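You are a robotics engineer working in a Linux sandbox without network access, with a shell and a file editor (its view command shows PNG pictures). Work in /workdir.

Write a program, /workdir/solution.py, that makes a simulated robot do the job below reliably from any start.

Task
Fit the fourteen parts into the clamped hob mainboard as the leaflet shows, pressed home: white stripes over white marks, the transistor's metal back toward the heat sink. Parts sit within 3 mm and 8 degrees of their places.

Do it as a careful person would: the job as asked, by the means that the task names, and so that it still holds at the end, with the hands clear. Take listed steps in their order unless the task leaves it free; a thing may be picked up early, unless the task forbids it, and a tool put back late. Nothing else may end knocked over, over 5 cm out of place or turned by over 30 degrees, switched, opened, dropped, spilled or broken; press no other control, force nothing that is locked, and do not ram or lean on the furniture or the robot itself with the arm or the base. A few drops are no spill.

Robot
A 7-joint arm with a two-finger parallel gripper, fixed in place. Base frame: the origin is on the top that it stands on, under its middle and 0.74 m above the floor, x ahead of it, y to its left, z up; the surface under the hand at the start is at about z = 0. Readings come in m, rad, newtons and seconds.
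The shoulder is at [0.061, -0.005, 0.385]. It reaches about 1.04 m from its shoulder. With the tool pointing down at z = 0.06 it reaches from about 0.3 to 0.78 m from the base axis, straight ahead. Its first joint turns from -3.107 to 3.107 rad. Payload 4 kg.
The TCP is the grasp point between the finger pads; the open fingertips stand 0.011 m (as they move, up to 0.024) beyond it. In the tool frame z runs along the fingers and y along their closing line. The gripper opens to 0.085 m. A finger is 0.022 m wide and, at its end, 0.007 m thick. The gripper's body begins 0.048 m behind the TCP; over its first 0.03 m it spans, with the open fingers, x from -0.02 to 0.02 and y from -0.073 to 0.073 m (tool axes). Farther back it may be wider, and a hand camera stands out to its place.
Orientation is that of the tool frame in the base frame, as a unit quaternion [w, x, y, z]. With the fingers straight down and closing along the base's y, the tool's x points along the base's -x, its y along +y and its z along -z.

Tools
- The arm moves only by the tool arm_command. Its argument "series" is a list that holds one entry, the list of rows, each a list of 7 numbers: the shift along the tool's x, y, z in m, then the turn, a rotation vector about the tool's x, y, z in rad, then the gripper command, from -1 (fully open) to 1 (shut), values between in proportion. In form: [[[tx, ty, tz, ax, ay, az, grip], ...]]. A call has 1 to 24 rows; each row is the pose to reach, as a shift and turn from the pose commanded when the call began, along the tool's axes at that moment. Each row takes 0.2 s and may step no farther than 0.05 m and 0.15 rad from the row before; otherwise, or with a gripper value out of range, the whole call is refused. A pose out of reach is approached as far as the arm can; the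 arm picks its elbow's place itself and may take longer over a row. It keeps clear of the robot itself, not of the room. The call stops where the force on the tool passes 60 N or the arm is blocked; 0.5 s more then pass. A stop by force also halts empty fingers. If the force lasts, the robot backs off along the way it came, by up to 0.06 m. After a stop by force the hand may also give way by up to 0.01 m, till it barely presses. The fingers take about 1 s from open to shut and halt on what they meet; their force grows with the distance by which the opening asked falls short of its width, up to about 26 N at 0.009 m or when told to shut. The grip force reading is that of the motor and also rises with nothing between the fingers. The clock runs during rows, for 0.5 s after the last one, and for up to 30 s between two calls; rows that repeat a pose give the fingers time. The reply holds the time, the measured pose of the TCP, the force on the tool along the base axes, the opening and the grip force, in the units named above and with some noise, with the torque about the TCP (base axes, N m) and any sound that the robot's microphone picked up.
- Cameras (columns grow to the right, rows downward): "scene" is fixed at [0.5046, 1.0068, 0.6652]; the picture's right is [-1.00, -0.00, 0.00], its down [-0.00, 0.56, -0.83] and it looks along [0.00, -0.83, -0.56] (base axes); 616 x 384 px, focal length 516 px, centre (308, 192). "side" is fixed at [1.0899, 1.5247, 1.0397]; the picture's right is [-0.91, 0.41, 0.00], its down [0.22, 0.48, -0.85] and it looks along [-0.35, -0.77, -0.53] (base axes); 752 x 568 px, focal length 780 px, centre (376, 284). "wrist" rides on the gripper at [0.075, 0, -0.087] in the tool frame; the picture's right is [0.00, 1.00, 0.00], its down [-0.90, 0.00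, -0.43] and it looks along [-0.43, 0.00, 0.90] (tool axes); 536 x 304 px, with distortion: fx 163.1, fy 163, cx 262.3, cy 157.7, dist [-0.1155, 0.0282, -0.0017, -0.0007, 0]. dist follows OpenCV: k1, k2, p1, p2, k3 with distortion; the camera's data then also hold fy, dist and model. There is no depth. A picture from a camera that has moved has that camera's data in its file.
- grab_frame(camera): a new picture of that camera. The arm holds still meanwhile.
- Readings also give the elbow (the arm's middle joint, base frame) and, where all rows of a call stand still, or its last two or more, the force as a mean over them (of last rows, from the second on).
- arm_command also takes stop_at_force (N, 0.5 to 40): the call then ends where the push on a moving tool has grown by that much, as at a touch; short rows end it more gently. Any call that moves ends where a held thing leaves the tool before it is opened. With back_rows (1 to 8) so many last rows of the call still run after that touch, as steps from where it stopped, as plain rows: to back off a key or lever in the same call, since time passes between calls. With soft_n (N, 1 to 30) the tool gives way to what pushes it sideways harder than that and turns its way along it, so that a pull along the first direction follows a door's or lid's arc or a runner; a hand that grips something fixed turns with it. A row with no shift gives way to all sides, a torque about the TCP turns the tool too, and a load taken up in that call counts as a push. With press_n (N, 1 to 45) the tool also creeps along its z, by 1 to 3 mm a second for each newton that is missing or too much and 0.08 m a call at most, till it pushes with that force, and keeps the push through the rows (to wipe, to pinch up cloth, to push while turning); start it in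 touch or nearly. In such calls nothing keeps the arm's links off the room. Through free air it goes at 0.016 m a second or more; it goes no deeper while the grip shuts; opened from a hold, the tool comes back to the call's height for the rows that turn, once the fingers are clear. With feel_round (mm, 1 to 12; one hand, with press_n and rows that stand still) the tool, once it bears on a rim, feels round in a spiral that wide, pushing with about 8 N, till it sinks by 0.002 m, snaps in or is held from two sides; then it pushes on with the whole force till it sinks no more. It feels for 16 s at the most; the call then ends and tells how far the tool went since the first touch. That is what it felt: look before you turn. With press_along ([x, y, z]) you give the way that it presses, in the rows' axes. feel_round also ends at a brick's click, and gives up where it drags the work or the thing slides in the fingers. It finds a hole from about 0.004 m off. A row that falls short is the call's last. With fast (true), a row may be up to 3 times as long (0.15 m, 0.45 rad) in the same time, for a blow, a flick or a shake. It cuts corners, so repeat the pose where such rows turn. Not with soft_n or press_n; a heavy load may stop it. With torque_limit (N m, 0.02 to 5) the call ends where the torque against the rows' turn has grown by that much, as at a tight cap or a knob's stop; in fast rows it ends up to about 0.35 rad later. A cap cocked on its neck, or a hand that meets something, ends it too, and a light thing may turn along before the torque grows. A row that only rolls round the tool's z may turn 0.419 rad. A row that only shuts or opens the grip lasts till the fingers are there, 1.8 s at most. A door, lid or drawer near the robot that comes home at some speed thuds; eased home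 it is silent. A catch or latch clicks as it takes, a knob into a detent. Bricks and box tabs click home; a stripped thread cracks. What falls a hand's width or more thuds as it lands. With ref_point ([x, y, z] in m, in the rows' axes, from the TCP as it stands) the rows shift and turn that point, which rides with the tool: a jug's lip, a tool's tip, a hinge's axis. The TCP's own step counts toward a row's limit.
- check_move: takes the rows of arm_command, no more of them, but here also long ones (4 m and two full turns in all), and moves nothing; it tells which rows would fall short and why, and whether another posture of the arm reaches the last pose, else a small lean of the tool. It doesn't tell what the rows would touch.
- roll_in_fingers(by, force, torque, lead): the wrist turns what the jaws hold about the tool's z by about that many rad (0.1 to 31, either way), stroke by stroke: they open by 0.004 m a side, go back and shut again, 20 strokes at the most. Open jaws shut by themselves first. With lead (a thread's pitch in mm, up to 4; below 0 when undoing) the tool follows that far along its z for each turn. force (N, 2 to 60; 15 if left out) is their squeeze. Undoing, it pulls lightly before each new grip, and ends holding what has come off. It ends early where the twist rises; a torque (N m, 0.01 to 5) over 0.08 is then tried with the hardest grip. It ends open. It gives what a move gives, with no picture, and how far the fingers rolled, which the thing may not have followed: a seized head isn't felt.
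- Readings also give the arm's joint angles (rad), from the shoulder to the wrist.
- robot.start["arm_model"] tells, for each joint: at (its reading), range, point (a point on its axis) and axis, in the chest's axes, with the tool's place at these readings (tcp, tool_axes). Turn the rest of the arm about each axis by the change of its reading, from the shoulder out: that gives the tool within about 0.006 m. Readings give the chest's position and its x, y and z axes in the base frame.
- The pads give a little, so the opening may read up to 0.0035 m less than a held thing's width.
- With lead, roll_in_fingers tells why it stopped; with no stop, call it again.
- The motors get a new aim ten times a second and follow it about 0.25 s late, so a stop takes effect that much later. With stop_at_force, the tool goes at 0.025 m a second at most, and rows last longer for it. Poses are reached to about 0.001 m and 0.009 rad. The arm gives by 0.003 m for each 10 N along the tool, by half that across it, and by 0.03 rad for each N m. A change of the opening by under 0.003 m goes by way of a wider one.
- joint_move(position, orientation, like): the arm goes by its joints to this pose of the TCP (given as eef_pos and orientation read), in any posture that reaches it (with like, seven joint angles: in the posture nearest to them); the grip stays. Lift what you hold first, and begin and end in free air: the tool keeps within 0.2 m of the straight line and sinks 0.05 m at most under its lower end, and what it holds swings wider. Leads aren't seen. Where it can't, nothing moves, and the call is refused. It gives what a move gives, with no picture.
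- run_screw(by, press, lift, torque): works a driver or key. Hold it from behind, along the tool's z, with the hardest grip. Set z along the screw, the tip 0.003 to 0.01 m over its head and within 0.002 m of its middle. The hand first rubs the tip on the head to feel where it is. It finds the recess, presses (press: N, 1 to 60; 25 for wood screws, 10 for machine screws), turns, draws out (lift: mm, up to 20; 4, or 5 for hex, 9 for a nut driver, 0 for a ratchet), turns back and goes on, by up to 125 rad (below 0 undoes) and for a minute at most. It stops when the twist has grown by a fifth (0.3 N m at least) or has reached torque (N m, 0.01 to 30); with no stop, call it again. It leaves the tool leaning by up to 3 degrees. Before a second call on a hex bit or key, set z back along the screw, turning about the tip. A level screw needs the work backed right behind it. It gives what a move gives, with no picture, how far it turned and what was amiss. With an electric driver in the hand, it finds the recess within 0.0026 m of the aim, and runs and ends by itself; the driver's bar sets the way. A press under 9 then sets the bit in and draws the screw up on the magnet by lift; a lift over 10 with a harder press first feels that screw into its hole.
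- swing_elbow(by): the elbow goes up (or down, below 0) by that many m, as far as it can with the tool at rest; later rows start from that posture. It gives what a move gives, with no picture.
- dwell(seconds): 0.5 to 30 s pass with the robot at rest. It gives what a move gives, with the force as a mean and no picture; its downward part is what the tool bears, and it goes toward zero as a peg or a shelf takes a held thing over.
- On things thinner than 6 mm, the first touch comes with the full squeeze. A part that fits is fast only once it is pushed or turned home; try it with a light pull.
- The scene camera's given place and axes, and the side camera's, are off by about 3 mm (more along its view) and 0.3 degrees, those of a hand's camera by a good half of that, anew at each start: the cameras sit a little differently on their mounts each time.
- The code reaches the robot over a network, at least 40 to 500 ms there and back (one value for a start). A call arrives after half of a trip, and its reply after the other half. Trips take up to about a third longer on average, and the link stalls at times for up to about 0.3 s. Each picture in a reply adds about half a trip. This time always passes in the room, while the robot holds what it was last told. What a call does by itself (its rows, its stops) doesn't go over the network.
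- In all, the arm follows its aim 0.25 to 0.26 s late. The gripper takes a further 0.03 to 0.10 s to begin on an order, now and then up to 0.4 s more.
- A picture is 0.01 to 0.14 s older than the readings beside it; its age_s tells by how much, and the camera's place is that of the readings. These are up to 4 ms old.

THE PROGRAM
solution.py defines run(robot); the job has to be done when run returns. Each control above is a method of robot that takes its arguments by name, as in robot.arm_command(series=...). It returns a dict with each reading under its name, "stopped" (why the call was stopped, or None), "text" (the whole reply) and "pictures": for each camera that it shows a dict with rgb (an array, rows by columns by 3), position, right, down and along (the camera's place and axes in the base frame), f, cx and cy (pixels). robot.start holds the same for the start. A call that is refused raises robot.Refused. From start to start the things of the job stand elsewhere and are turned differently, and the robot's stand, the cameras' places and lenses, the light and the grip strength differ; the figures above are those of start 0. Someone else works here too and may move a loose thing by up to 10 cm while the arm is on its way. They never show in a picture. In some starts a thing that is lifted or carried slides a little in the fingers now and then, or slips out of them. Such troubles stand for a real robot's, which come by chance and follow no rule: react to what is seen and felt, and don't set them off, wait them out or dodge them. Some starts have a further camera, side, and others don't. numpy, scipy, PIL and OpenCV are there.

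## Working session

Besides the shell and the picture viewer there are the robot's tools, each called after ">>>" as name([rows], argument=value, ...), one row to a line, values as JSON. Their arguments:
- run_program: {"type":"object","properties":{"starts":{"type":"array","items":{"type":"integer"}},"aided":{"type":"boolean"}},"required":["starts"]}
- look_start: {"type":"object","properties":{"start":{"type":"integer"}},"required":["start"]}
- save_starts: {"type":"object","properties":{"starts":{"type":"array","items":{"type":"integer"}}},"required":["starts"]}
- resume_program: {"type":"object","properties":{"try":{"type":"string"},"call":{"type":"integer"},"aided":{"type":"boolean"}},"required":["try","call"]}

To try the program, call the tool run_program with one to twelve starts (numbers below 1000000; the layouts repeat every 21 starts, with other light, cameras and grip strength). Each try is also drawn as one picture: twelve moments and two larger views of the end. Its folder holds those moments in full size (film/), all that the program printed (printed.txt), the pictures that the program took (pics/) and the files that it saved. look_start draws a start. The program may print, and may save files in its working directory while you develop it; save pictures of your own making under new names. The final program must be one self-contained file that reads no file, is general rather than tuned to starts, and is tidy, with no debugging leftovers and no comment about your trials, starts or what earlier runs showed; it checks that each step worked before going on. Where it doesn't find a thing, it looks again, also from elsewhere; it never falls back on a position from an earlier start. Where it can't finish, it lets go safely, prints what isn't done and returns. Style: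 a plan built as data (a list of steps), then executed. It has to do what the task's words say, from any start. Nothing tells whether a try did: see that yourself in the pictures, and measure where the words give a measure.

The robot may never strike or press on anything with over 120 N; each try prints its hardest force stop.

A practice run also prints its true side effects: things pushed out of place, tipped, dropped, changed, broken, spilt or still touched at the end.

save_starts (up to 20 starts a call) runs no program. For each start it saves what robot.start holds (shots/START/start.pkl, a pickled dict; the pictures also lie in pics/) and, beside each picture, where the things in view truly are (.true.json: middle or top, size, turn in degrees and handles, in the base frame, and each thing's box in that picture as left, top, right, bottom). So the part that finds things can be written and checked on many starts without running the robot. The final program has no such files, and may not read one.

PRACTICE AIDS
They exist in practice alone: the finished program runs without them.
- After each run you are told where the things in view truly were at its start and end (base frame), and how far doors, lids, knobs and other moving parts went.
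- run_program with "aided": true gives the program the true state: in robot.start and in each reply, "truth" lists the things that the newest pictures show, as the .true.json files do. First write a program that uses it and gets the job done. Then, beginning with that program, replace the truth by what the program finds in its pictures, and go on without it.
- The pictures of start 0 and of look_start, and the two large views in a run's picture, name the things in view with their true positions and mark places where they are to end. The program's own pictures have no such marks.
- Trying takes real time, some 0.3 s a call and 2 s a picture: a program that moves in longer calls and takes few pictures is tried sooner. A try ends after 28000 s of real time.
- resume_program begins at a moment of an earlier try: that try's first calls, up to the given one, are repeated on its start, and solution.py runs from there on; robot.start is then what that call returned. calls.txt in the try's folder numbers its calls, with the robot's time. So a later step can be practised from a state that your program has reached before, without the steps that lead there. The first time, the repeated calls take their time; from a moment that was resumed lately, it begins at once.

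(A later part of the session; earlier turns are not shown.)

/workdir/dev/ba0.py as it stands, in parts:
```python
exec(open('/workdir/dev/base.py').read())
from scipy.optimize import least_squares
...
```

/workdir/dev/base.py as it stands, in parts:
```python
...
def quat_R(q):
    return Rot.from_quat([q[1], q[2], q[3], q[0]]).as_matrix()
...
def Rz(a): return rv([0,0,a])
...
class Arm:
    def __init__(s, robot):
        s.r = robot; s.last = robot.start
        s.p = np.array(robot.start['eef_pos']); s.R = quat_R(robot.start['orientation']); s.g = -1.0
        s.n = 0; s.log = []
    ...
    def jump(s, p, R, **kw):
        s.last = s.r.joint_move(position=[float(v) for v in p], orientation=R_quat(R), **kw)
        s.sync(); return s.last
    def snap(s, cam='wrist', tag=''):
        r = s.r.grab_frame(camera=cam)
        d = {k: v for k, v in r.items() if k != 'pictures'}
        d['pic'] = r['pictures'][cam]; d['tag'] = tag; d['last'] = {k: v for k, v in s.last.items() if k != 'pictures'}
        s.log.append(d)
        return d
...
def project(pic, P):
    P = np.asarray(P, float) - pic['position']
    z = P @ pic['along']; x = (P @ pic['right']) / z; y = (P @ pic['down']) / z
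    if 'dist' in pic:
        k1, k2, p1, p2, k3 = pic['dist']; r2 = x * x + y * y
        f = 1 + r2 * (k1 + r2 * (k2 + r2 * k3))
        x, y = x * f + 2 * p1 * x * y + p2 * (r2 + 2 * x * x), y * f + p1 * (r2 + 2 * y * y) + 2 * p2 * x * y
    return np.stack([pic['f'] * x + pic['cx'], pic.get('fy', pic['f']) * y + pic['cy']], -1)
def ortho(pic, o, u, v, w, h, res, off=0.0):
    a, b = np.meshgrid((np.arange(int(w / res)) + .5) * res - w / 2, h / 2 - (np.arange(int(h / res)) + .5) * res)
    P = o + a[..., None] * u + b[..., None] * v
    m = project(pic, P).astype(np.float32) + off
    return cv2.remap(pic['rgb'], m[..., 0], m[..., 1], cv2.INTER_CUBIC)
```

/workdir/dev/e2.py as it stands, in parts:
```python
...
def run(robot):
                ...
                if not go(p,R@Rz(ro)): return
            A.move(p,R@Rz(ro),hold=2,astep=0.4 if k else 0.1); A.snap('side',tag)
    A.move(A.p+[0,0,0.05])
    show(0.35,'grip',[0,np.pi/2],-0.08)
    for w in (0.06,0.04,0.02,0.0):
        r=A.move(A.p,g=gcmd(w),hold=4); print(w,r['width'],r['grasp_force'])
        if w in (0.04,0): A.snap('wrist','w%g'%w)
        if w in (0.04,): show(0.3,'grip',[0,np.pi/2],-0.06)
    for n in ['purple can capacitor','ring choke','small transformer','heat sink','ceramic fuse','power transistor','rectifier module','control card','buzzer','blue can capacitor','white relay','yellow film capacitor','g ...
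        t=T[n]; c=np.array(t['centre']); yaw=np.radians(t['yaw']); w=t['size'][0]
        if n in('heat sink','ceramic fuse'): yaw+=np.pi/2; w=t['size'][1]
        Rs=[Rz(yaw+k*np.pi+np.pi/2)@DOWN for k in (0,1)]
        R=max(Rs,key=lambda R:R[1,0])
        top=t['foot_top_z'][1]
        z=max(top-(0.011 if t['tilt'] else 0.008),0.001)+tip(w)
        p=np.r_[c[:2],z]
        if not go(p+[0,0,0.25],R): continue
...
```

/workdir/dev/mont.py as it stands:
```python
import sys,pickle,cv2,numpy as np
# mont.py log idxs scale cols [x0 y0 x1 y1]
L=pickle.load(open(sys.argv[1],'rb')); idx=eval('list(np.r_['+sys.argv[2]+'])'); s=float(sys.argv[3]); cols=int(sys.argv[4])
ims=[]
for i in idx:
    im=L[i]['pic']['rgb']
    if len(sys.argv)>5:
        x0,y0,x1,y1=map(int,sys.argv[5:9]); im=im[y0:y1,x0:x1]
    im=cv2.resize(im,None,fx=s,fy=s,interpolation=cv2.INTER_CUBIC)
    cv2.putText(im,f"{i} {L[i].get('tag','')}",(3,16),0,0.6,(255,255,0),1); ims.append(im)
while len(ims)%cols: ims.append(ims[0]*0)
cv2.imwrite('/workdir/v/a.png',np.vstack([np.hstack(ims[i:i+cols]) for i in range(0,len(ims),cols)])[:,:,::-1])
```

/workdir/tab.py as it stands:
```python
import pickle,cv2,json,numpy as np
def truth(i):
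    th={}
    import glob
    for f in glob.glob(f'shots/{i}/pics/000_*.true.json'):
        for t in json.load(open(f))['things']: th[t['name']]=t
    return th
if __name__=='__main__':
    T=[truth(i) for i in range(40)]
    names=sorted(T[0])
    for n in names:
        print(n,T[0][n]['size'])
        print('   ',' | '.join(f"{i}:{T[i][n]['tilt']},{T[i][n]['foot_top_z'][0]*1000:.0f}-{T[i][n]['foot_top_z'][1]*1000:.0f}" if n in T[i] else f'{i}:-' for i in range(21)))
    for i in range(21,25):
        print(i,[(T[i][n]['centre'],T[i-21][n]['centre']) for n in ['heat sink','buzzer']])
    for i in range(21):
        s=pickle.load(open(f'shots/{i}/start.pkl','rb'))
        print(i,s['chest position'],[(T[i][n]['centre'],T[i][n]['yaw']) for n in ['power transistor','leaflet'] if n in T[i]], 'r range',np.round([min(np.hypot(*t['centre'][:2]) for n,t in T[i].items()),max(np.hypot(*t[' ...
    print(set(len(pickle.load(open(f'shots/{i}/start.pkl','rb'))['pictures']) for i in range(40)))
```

View /workdir/v/a.png

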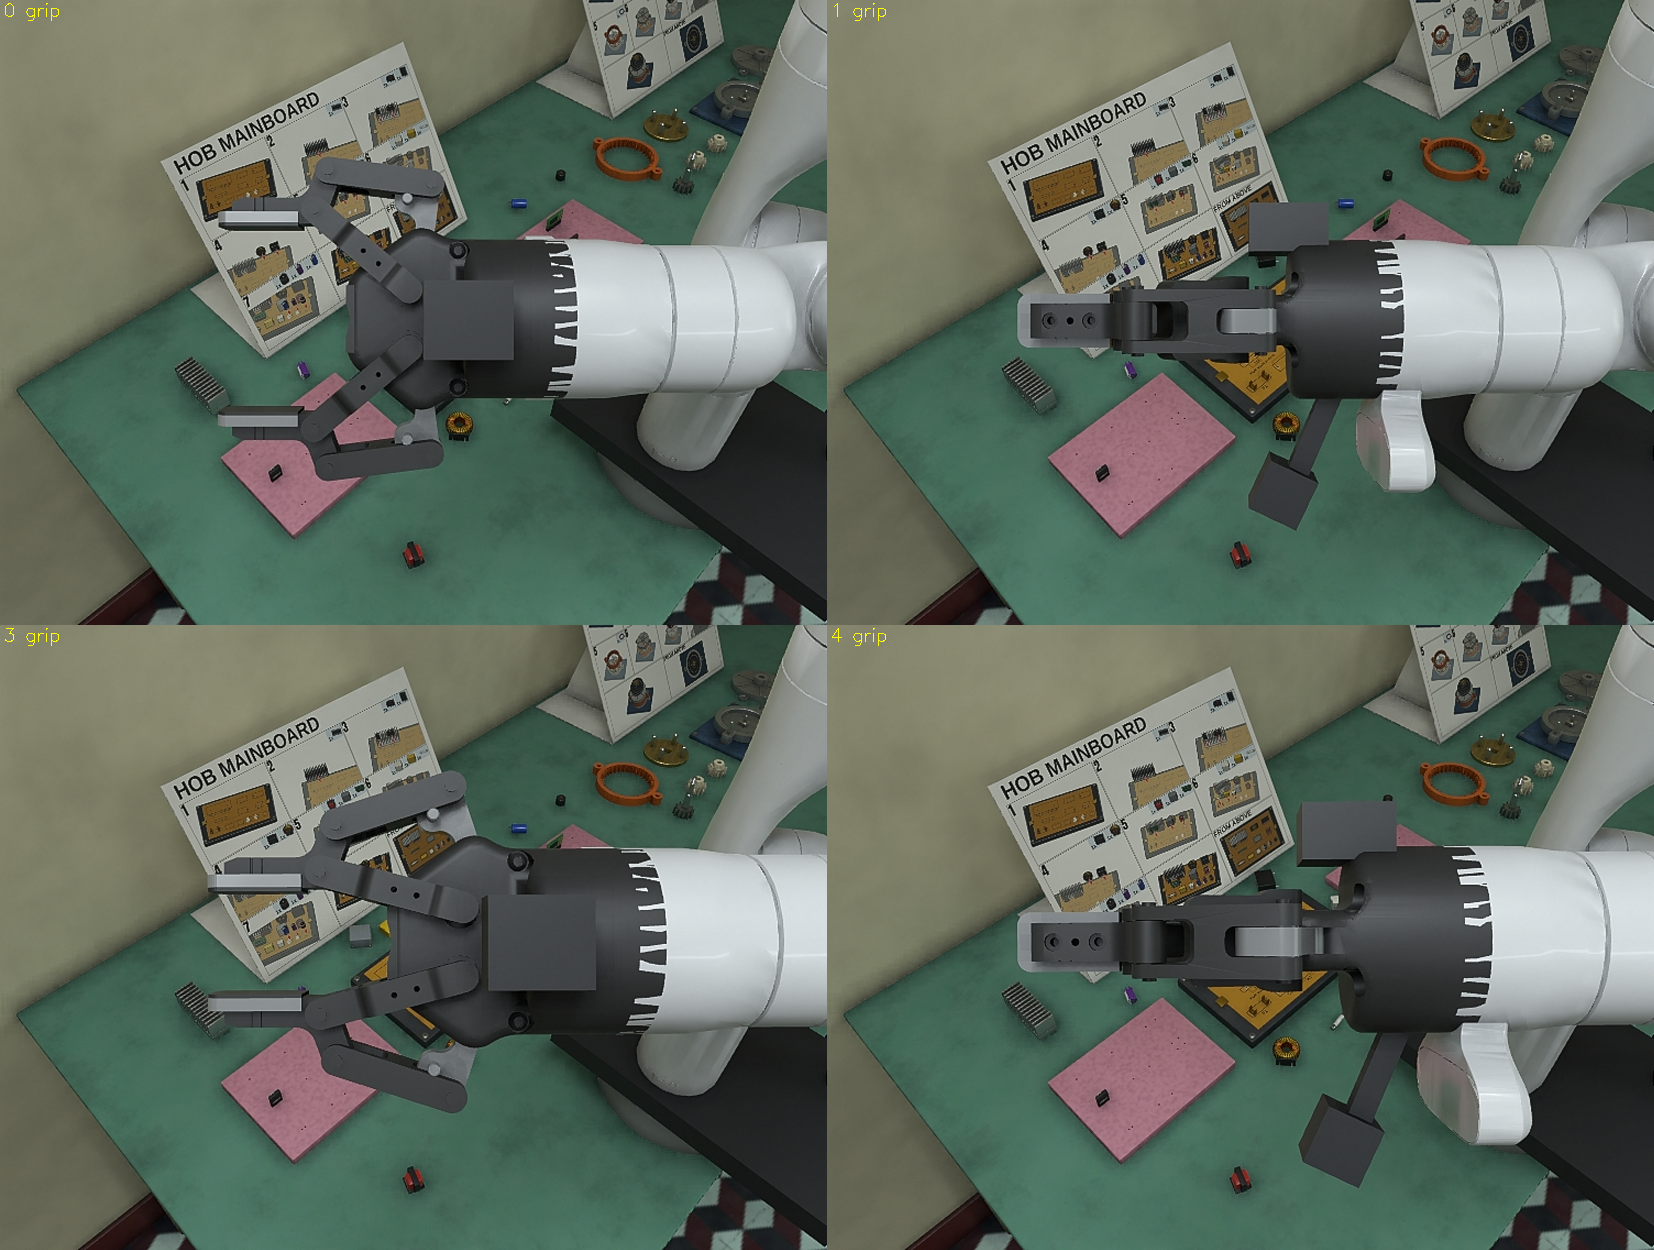

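```bash
cd /workdir; cat > dev/t.py <<'E'
exec(open('/workdir/dev/base.py').read())
L=pickle.load(open('/workdir/runs/005_start17/log.pkl','rb'))
def tool(d): return np.array(d['last']['eef_pos']),quat_R(d['last']['orientation'])
def grid(im,res,x0,y0,st=0.02):
    h,w=im.shape[:2]
    for x in np.arange(np.ceil(x0/st)*st,x0+w*res,st):
        px=int((x-x0)/res); im[:,px]=im[:,px]*0.6+np.array([255,255,0])*0.4; cv2.putText(im,'%d'%round(x*1000),(px+2,12),0,0.4,(255,255,0))
    for y in np.arange(np.floor(y0/st)*st,y0-h*res+1e-6,-st):
        py=int((y0-y)/res); im[py]=im[py]*0.6+np.array([255,255,0])*0.4; cv2.putText(im,'%d'%round(y*1000),(2,py+12),0,0.4,(255,255,0))
    return im
ims=[]
for i,ax in ((0,1),(1,0),(3,1),(4,0)):
    p,R=tool(L[i]); res=0.0003
    ims.append(grid(ortho(L[i]['pic'],p-R[:,2]*0.085,R[:,2],R[:,ax],0.25,0.2,res),res,-0.21,0.1))
cv2.imwrite('v/a.png',np.vstack([np.hstack(ims[:2]),np.hstack(ims[2:])])[:,:,::-1])
E
python3 dev/t.py; cp v/a.png v/b.png; python3 dev/mont.py runs/005_start17/log.pkl 8:11,14:17,20:23,32:35,59:62,65:68 1.2 6 260 170 490 400
```

```text
(no output)
```

View /workdir/v/b.png

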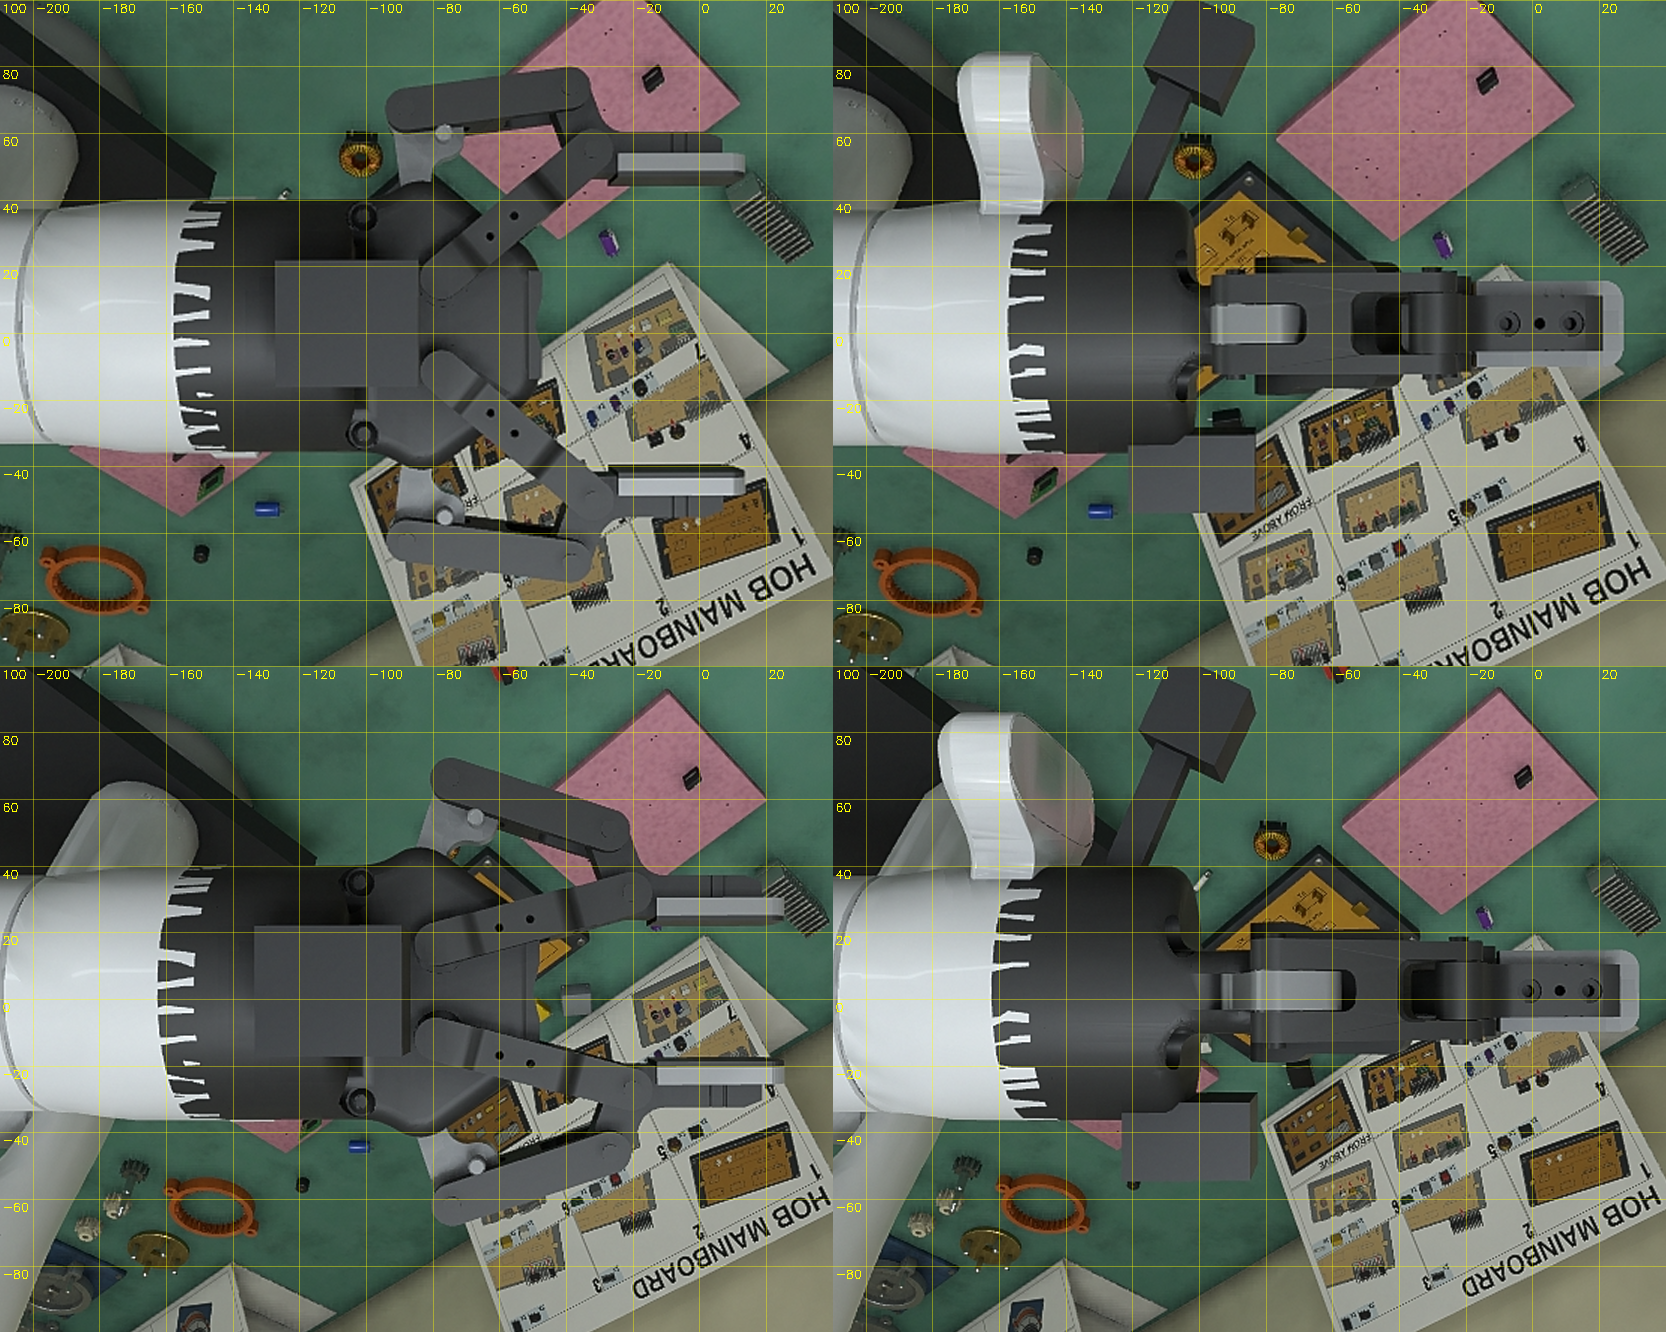

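View /workdir/v/a.png

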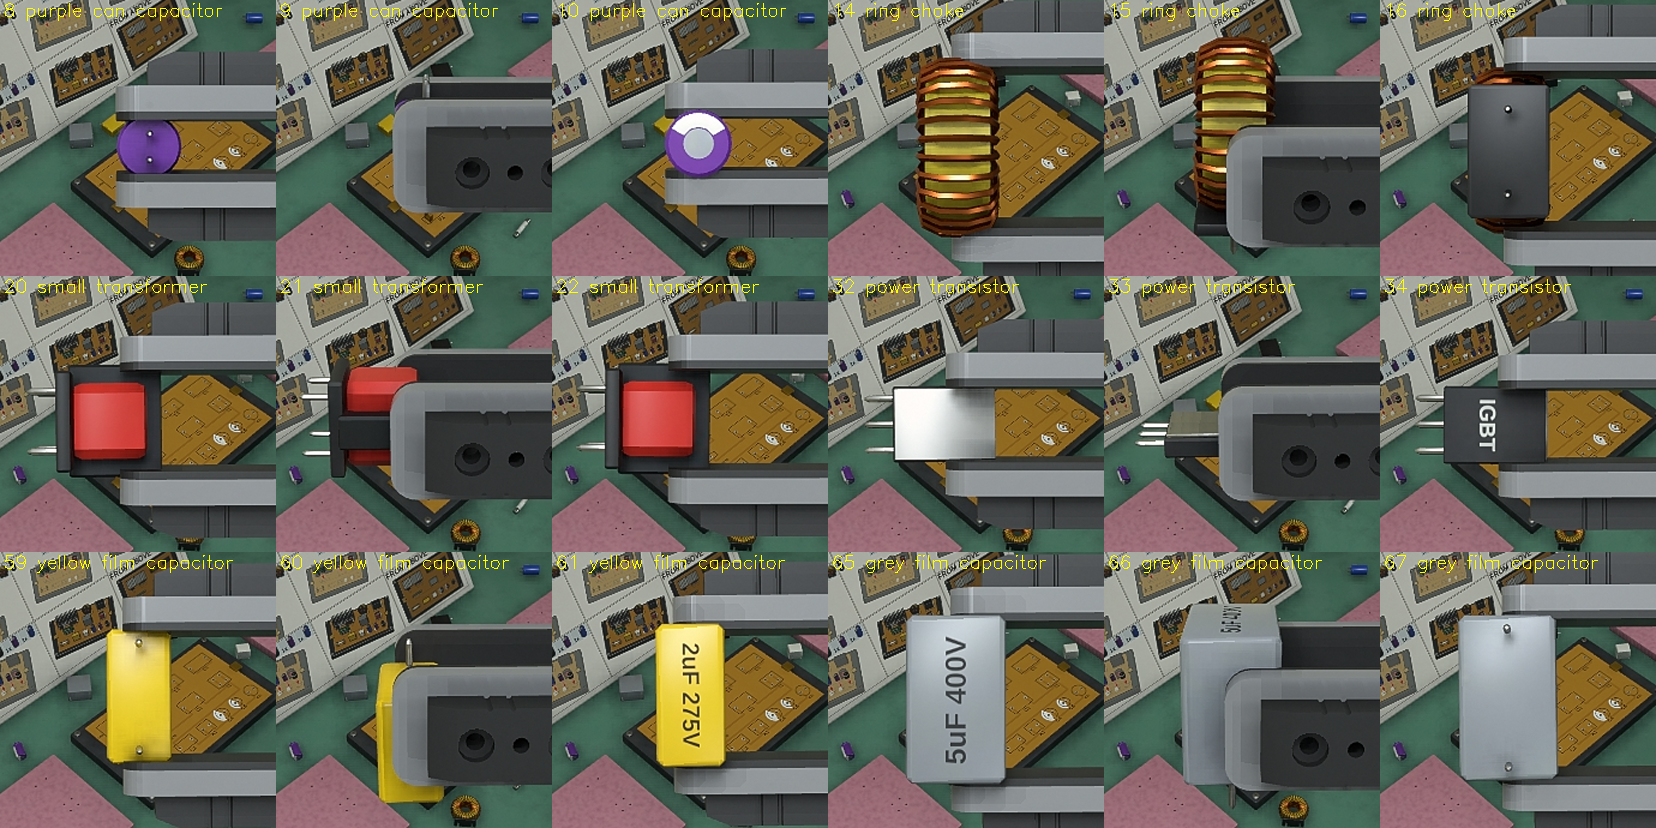

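```bash
cd /workdir; cat > dev/lay.py <<'E'
exec(open('/workdir/dev/base.py').read())
import sys; sys.path.insert(0,'/workdir')
from tab import truth
def ortho2(pic,o,u,v,w,h,res):
    a, b = np.meshgrid((np.arange(int(w / res)) + .5) * res - w / 2, h / 2 - (np.arange(int(h / res)) + .5) * res)
    P = o + a[..., None] * u + b[..., None] * v
    m = project(pic, P).astype(np.float32); z=(P-pic['position'])@pic['along']; m[z<0.05]=-10
    return cv2.remap(pic['rgb'], m[..., 0], m[..., 1], cv2.INTER_LINEAR)
out={}
for i in range(21):
    s=pickle.load(open(f'shots/{i}/start.pkl','rb')); T=truth(i); best=[]
    for c in ('scene','side'):
        res=0.002
        im=ortho2(s['pictures'][c],np.array([0.1,0,0.021]),np.eye(3)[0],np.eye(3)[1],1.6,1.6,res).astype(float)+1
        m=((im[...,0]>1.15*im[...,1])&(im[...,1]>1.7*im[...,2])&(im[...,0]>40)).astype(np.uint8)
        m=cv2.morphologyEx(m,cv2.MORPH_CLOSE,np.ones((5,5))); m=cv2.morphologyEx(m,cv2.MORPH_OPEN,np.ones((7,7)))
        for k in cv2.findContours(m,cv2.RETR_EXTERNAL,cv2.CHAIN_APPROX_NONE)[0]:
            (x,y),(w,h),a=cv2.minAreaRect(k)
            if w<h: w,h,a=h,w,a+90
            e=abs(w*res-0.216)+abs(h*res-0.133)+abs(cv2.contourArea(k)*res*res/(0.216*0.133)-1)*0.1
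            best.append((e,0.1+(x+.5)*res-0.8,0.8-(y+.5)*res,-a))
    best.sort(); e,x,y,a=best[0]
    ty=T['power transistor']['yaw']; a=a+180*round((ty-a)/180)
    out[i]=(x,y,np.radians(a))
    Rb=Rz(np.radians(a)); f=lambda p:(Rb.T@(np.array(p)-[x,y,0]))[:2].round(3)
    print(i,np.round([e,best[1][0],x,y,a],3),'robot',f([0,0,0]),'leaf',(f(T['leaflet']['centre']),round((T['leaflet']['yaw']-a+180)%360-180)) if 'leaflet' in T else None,'Q',f(T['power transistor']['centre']),round((ty-a+180)%360-180),'BR',f(T['rectifier module']['centre']),round((T['rectifier module']['yaw']-a+180)%360-180))
pickle.dump(out,open('dev/boards.pkl','wb'))
tiles=[]
for i in range(21):
    x,y,a=out[i]; T=truth(i); Rb=Rz(a); im=np.full((330,620,3),255,np.uint8); sc=600
    px=lambda p:np.int32(np.stack([310+sc*p[...,0],150-sc*p[...,1]],-1)*16)
    def rect(c,yaw,w,h,col,fill=False):
        P=np.array([[-1,-1,0],[1,-1,0],[1,1,0],[-1,1,0]])*[w/2,h/2,0]@Rz(yaw).T+[c[0],c[1],0]
        P=(P-[x,y,0])@Rb
        (cv2.fillPoly(im,[px(P)],col,cv2.LINE_AA,4) if fill else cv2.polylines(im,[px(P)],True,col,1,cv2.LINE_AA,4))
    rect([x,y],a,0.252,0.148,(60,60,60),True); rect([x,y],a,0.216,0.133,(230,160,40),True)
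    rect([-0.04,0],0,0.42,0.2,(0,0,0))
    t=T['power transistor']; ya=np.radians(t['yaw']); rect(np.array(t['centre'])+Rz(ya)@[0.062,0,0],ya,0.19,0.146,(250,170,200),True)
    t=T['rectifier module']; ya=np.radians(t['yaw']); rect(np.array(t['centre'])+Rz(ya)@[0.005,0,0],ya,0.19,0.146,(250,170,200),True)
    rect(np.array([x,y,0])+Rb@[0,0.262,0],a,0.42,0.193,(200,200,200))
    for n,t in T.items():
        if 'pink' in n: continue
        sz=t['size']; w,h=sz[0],(sz[1] if t['tilt']<20 or 'fuse' in n else sz[2])
        col={'black':(0,0,0),'blue ':(0,0,255),'purpl':(160,0,200),'yello':(220,220,0),'grey ':(130,130,130),'ring ':(200,90,0),'small':(255,0,0),'white':(0,200,200),'heat ':(90,120,120),'ceram':(0,200,0)}.get(n[:5],(50,50,50))
        rect(t['centre'],np.radians(t['yaw']),w,h,col,n!='leaflet')
    cv2.putText(im,str(i),(5,25),0,0.9,(255,0,0),2); im[-1]=0; im[:,-1]=0
    tiles.append(im)
cv2.imwrite('v/a.png',np.vstack([np.hstack(tiles[k:k+3]) for k in range(0,21,3)])[:,:,::-1])
E
python3 dev/lay.py
```

```text
0 [ 1.50000e-02  2.30000e-02  5.45000e-01  9.00000e-02 -1.35535e+02] robot [ 0.452 -0.318] leaf (array([0.013, 0.274]), 2) Q [-0.298  0.002] 1 BR [ 0.277 -0.047] 19
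1 [ 1.40e-02  2.00e-02  2.75e-01 -3.30e-01  1.80e+02] robot [ 0.275 -0.33 ] leaf None Q [-0.322 -0.003] 0 BR [ 0.23  -0.106] -1
2 [ 2.00000e-02  2.10000e-02  1.31000e-01 -2.86000e-01  1.79326e+02] robot [ 0.134 -0.284] leaf None Q [-0.316 -0.012] 1 BR [ 0.265 -0.048] 17
3 [ 2.40e-02  2.70e-02  5.40e-01  6.80e-02 -1.35e+02] robot [ 0.43  -0.334] leaf None Q [-0.317 -0.007] 0 BR [ 0.237 -0.103] 15
4 [ 2.00e-02  2.00e-02  2.33e-01 -2.81e-01 -1.80e+02] robot [ 0.233 -0.281] leaf (array([0.003, 0.257]), 0) Q [-0.292 -0.006] 4 BR [ 0.232 -0.05 ] -3
5 [ 1.90e-02  2.20e-02  3.94e-01  7.00e-02 -1.35e+02] robot [ 0.328 -0.228] leaf (array([-0.058,  0.237]), 2) Q [-0.319 -0.001] 0 BR [ 0.248 -0.001] 0
6 [ 1.30e-02  1.40e-02  2.31e-01 -3.33e-01  1.80e+02] robot [ 0.231 -0.333] leaf (array([0.001, 0.255]), 0) Q [-0.325 -0.001] -1 BR [ 0.28  -0.094] 16
7 [ 2.60e-02  2.60e-02  1.76e-01 -2.36e-01  1.80e+02] robot [ 0.176 -0.236] leaf (array([-0.015,  0.261]), 0) Q [-0.321 -0.009] 0 BR [ 0.225 -0.028] -2
8 [ 1.50e-02  1.90e-02  4.66e-01  7.20e-02 -1.35e+02] robot [ 0.38  -0.279] leaf None Q [-0.335  0.027] 0 BR [ 0.239 -0.052] 2
9 [ 4.90e-02  6.00e-02  4.75e-01  1.29e-01 -1.35e+02] robot [ 0.426 -0.245] leaf None Q [-0.298 -0.046] 3 BR [ 0.25  -0.033] -1
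10 [ 2.10e-02  3.00e-02  5.40e-01  7.10e-02 -1.35e+02] robot [ 0.432 -0.331] leaf (array([-0.072,  0.262]), 1) Q [-0.342  0.018] 16 BR [ 0.279 -0.076] -9
11 [ 9.0000e-03  1.7000e-02  3.3300e-01  3.3600e-01 -9.0725e+01] robot [ 0.34  -0.329] leaf (array([-0.023,  0.264]), 0) Q [-0.321 -0.031] 3 BR [ 0.246 -0.113] -7
12 [ 3.50e-02  3.80e-02  2.74e-01 -3.45e-01  1.80e+02] robot [ 0.274 -0.345] leaf (array([-0.03,  0.25]), 1) Q [-0.323 -0.018] 0 BR [ 0.291 -0.058] 17
13 [ 2.00e-02  2.40e-02  4.71e-01 -1.00e-03 -1.35e+02] robot [ 0.332 -0.334] leaf (array([0.024, 0.264]), 0) Q [-0.315 -0.006] 0 BR [ 0.232 -0.081] -28
14 [ 1.80e-02  1.90e-02  1.81e-01 -2.83e-01  1.80e+02] robot [ 0.181 -0.283] leaf None Q [-0.295  0.005] -4 BR [ 0.275 -0.07 ] -1
15 [ 1.40e-02  2.90e-02  1.29e-01 -3.32e-01 -1.80e+02] robot [ 0.129 -0.332] leaf None Q [-0.318 -0.005] 0 BR [ 0.249 -0.053] -4
16 [ 2.90e-02  3.20e-02  3.96e-01  1.41e-01 -1.35e+02] robot [ 0.38 -0.18] leaf (array([-0.037,  0.249]), 1) Q [-0.351 -0.   ] 4 BR [ 0.218 -0.001] 1
17 [ 1.10e-02  1.70e-02  8.60e-02 -3.27e-01  1.80e+02] robot [ 0.086 -0.327] leaf (array([0.006, 0.261]), 0) Q [-0.311  0.   ] 0 BR [ 0.274 -0.003] -1
18 [ 9.00e-03  2.20e-02  2.75e-01 -2.79e-01 -1.80e+02] robot [ 0.275 -0.279] leaf (array([-0.012,  0.262]), 1) Q [-0.31  -0.093] 26 BR [ 0.228 -0.064] 2
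19 [ 7.00e-03  2.10e-02  2.82e-01  3.81e-01 -9.00e+01] robot [ 0.381 -0.282] leaf (array([-0.001,  0.263]), 0) Q [-0.307  0.014] 4 BR [ 0.257 -0.052] 31
20 [ 2.20e-02  2.40e-02  4.70e-01  7.00e-02 -1.35e+02] robot [ 0.381 -0.283] leaf (array([0.006, 0.251]), -2) Q [-0.308 -0.07 ] -4 BR [ 0.241 -0.042] -14
```

View /workdir/v/a.png

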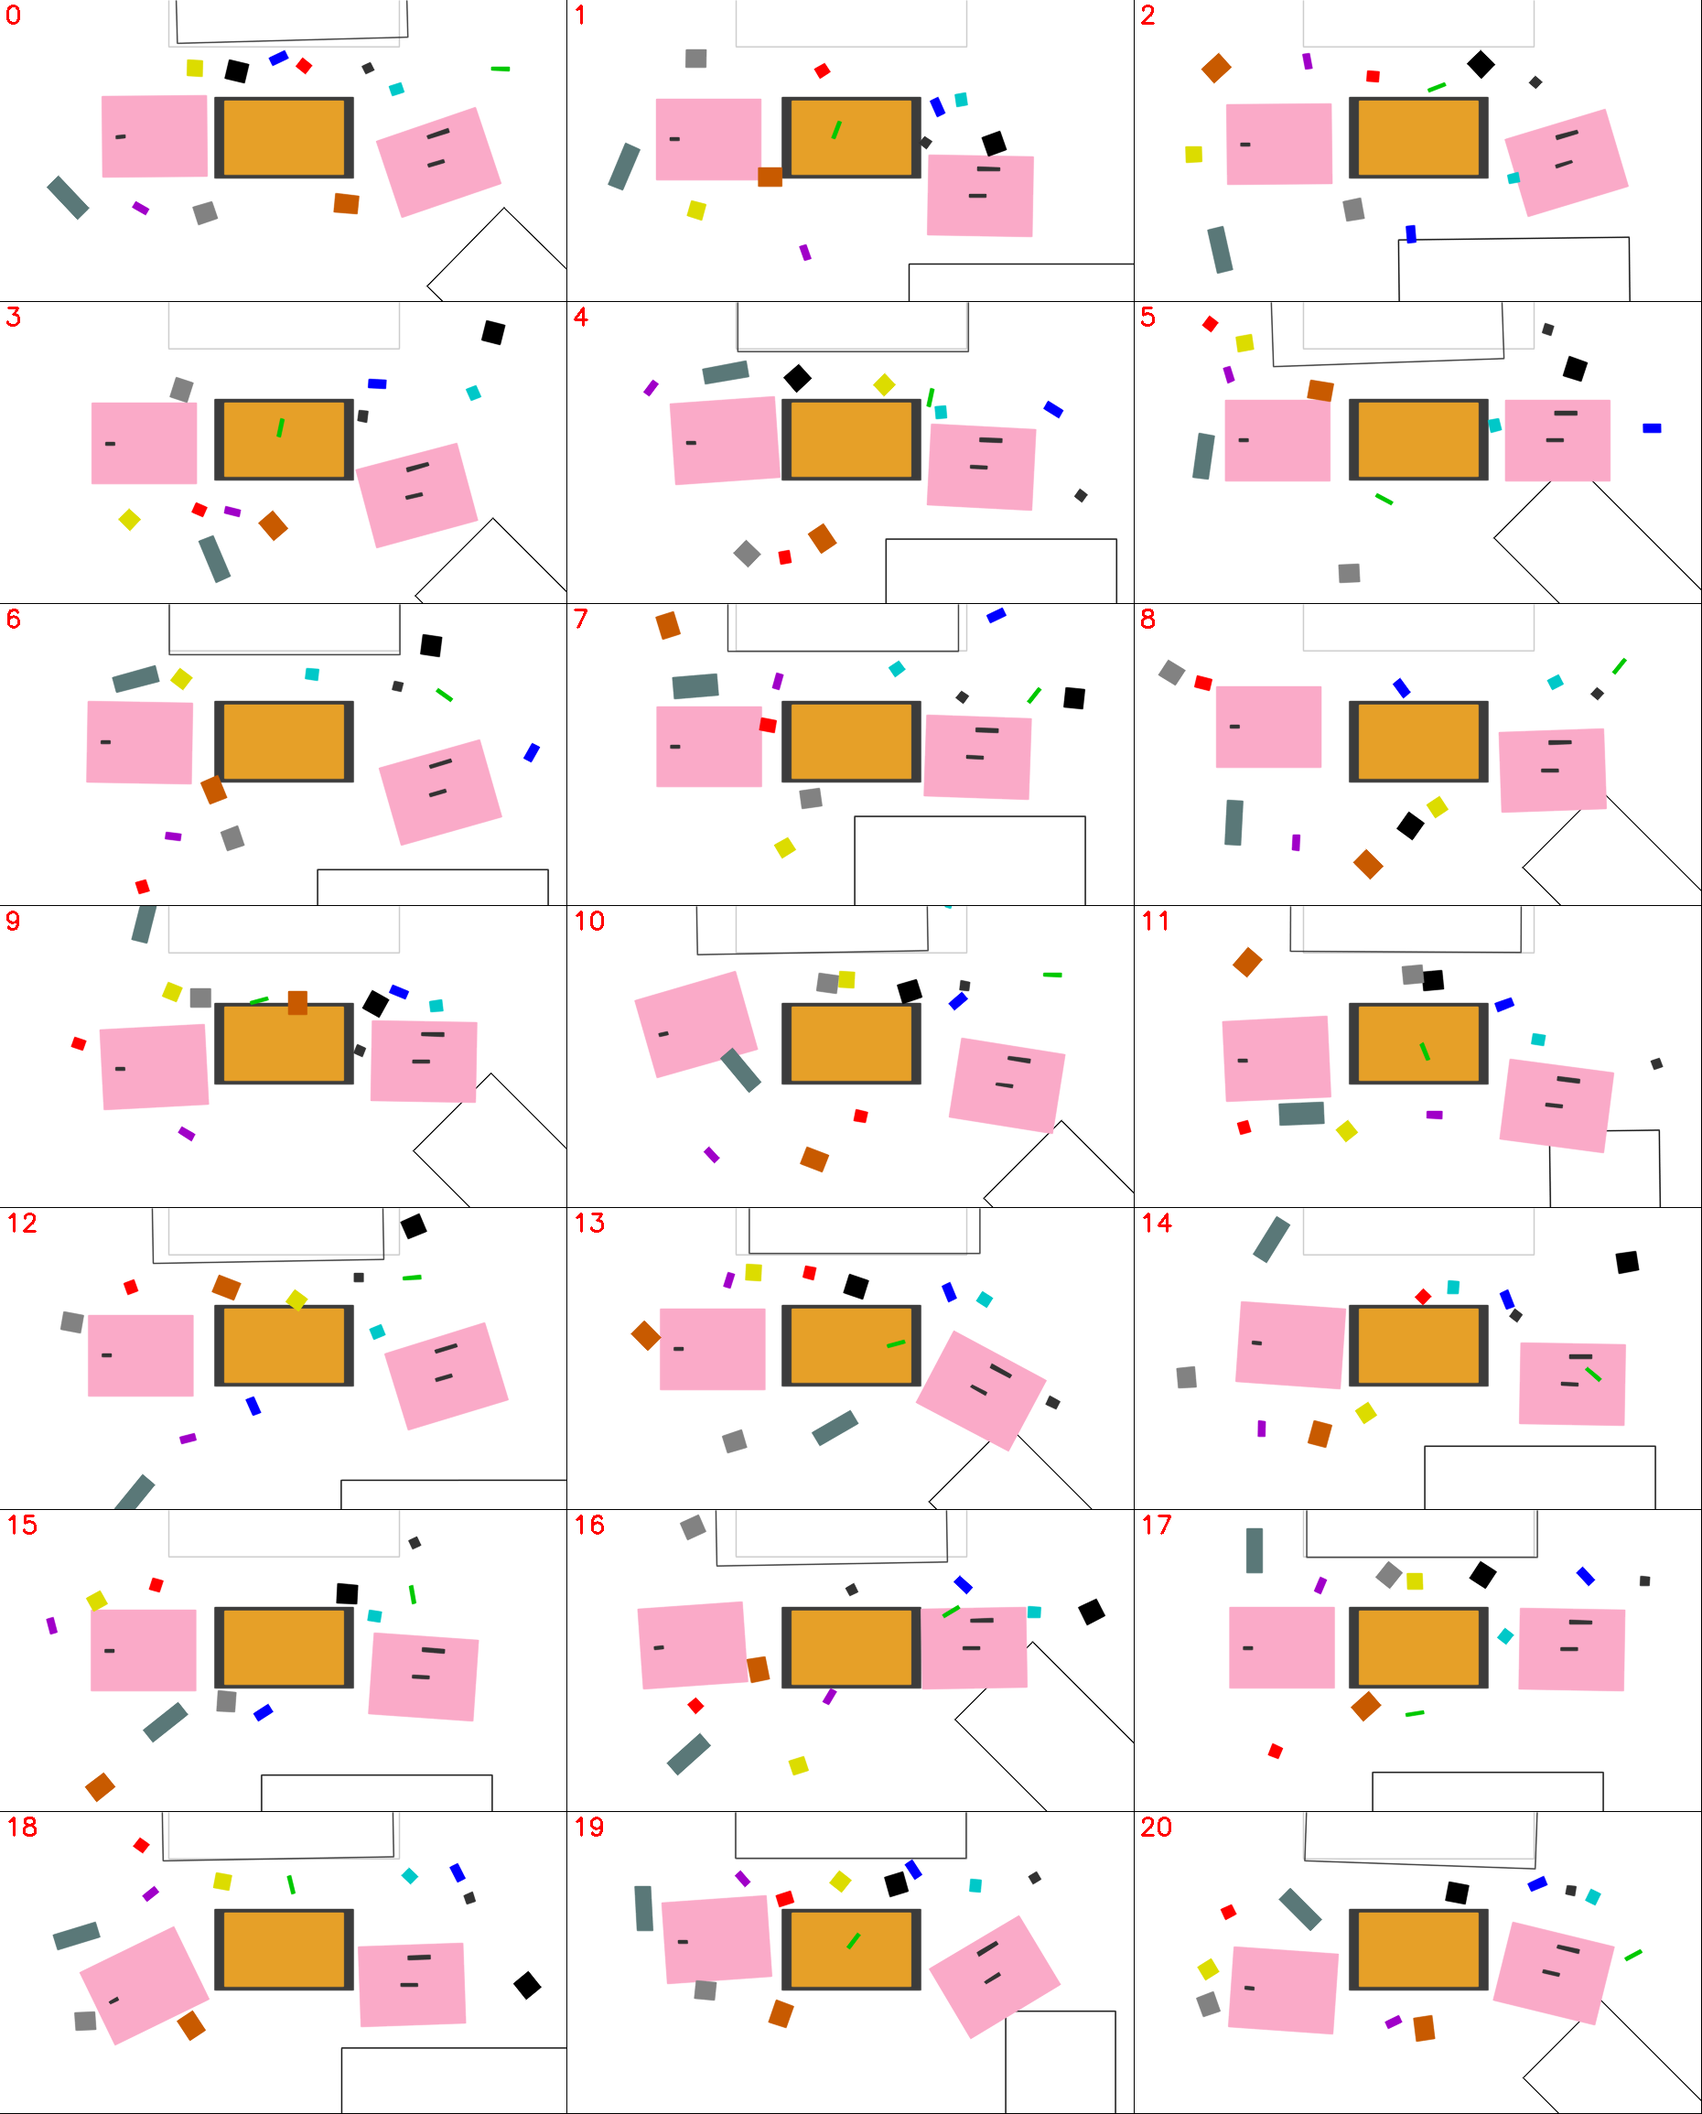

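```bash
cd /workdir; cat >> dev/base.py <<'E'
def grid(im,res,x0,y0,st=0.02):
    h,w=im.shape[:2]
    for x in np.arange(np.ceil(x0/st)*st,x0+w*res-1e-6,st):
        px=int((x-x0)/res); im[:,px]=im[:,px]*0.6+np.array([255,255,0])*0.4; cv2.putText(im,'%d'%round(x*1000),(px+2,12),0,0.4,(255,255,0))
    for y in np.arange(np.floor(y0/st)*st,y0-h*res+1e-6,-st):
        py=min(h-1,int((y0-y)/res)); im[py]=im[py]*0.6+np.array([255,255,0])*0.4; cv2.putText(im,'%d'%round(y*1000),(2,py+12),0,0.4,(255,255,0))
    return im
E
cat > dev/t.py <<'E'
exec(open('/workdir/dev/base.py').read())
E3=np.eye(3); ims=[]
for i,c in [(2,'side'),(2,'scene'),(6,'scene'),(17,'side'),(4,'scene'),(7,'scene')]:
    s=pickle.load(open(f'shots/{i}/start.pkl','rb'))
    im=ortho(s['pictures'][c],np.array([0,0,0.1]),E3[0],E3[1],0.6,0.45,0.001)
    im=(255*(im/255)**0.6).astype(np.uint8)
    ims.append(grid(im,0.001,-0.3,0.225,0.05))
cv2.imwrite('v/a.png',np.vstack([np.hstack(ims[:3]),np.hstack(ims[3:])])[:,:,::-1])
E
python3 dev/t.py
```

```text
(no output)
```

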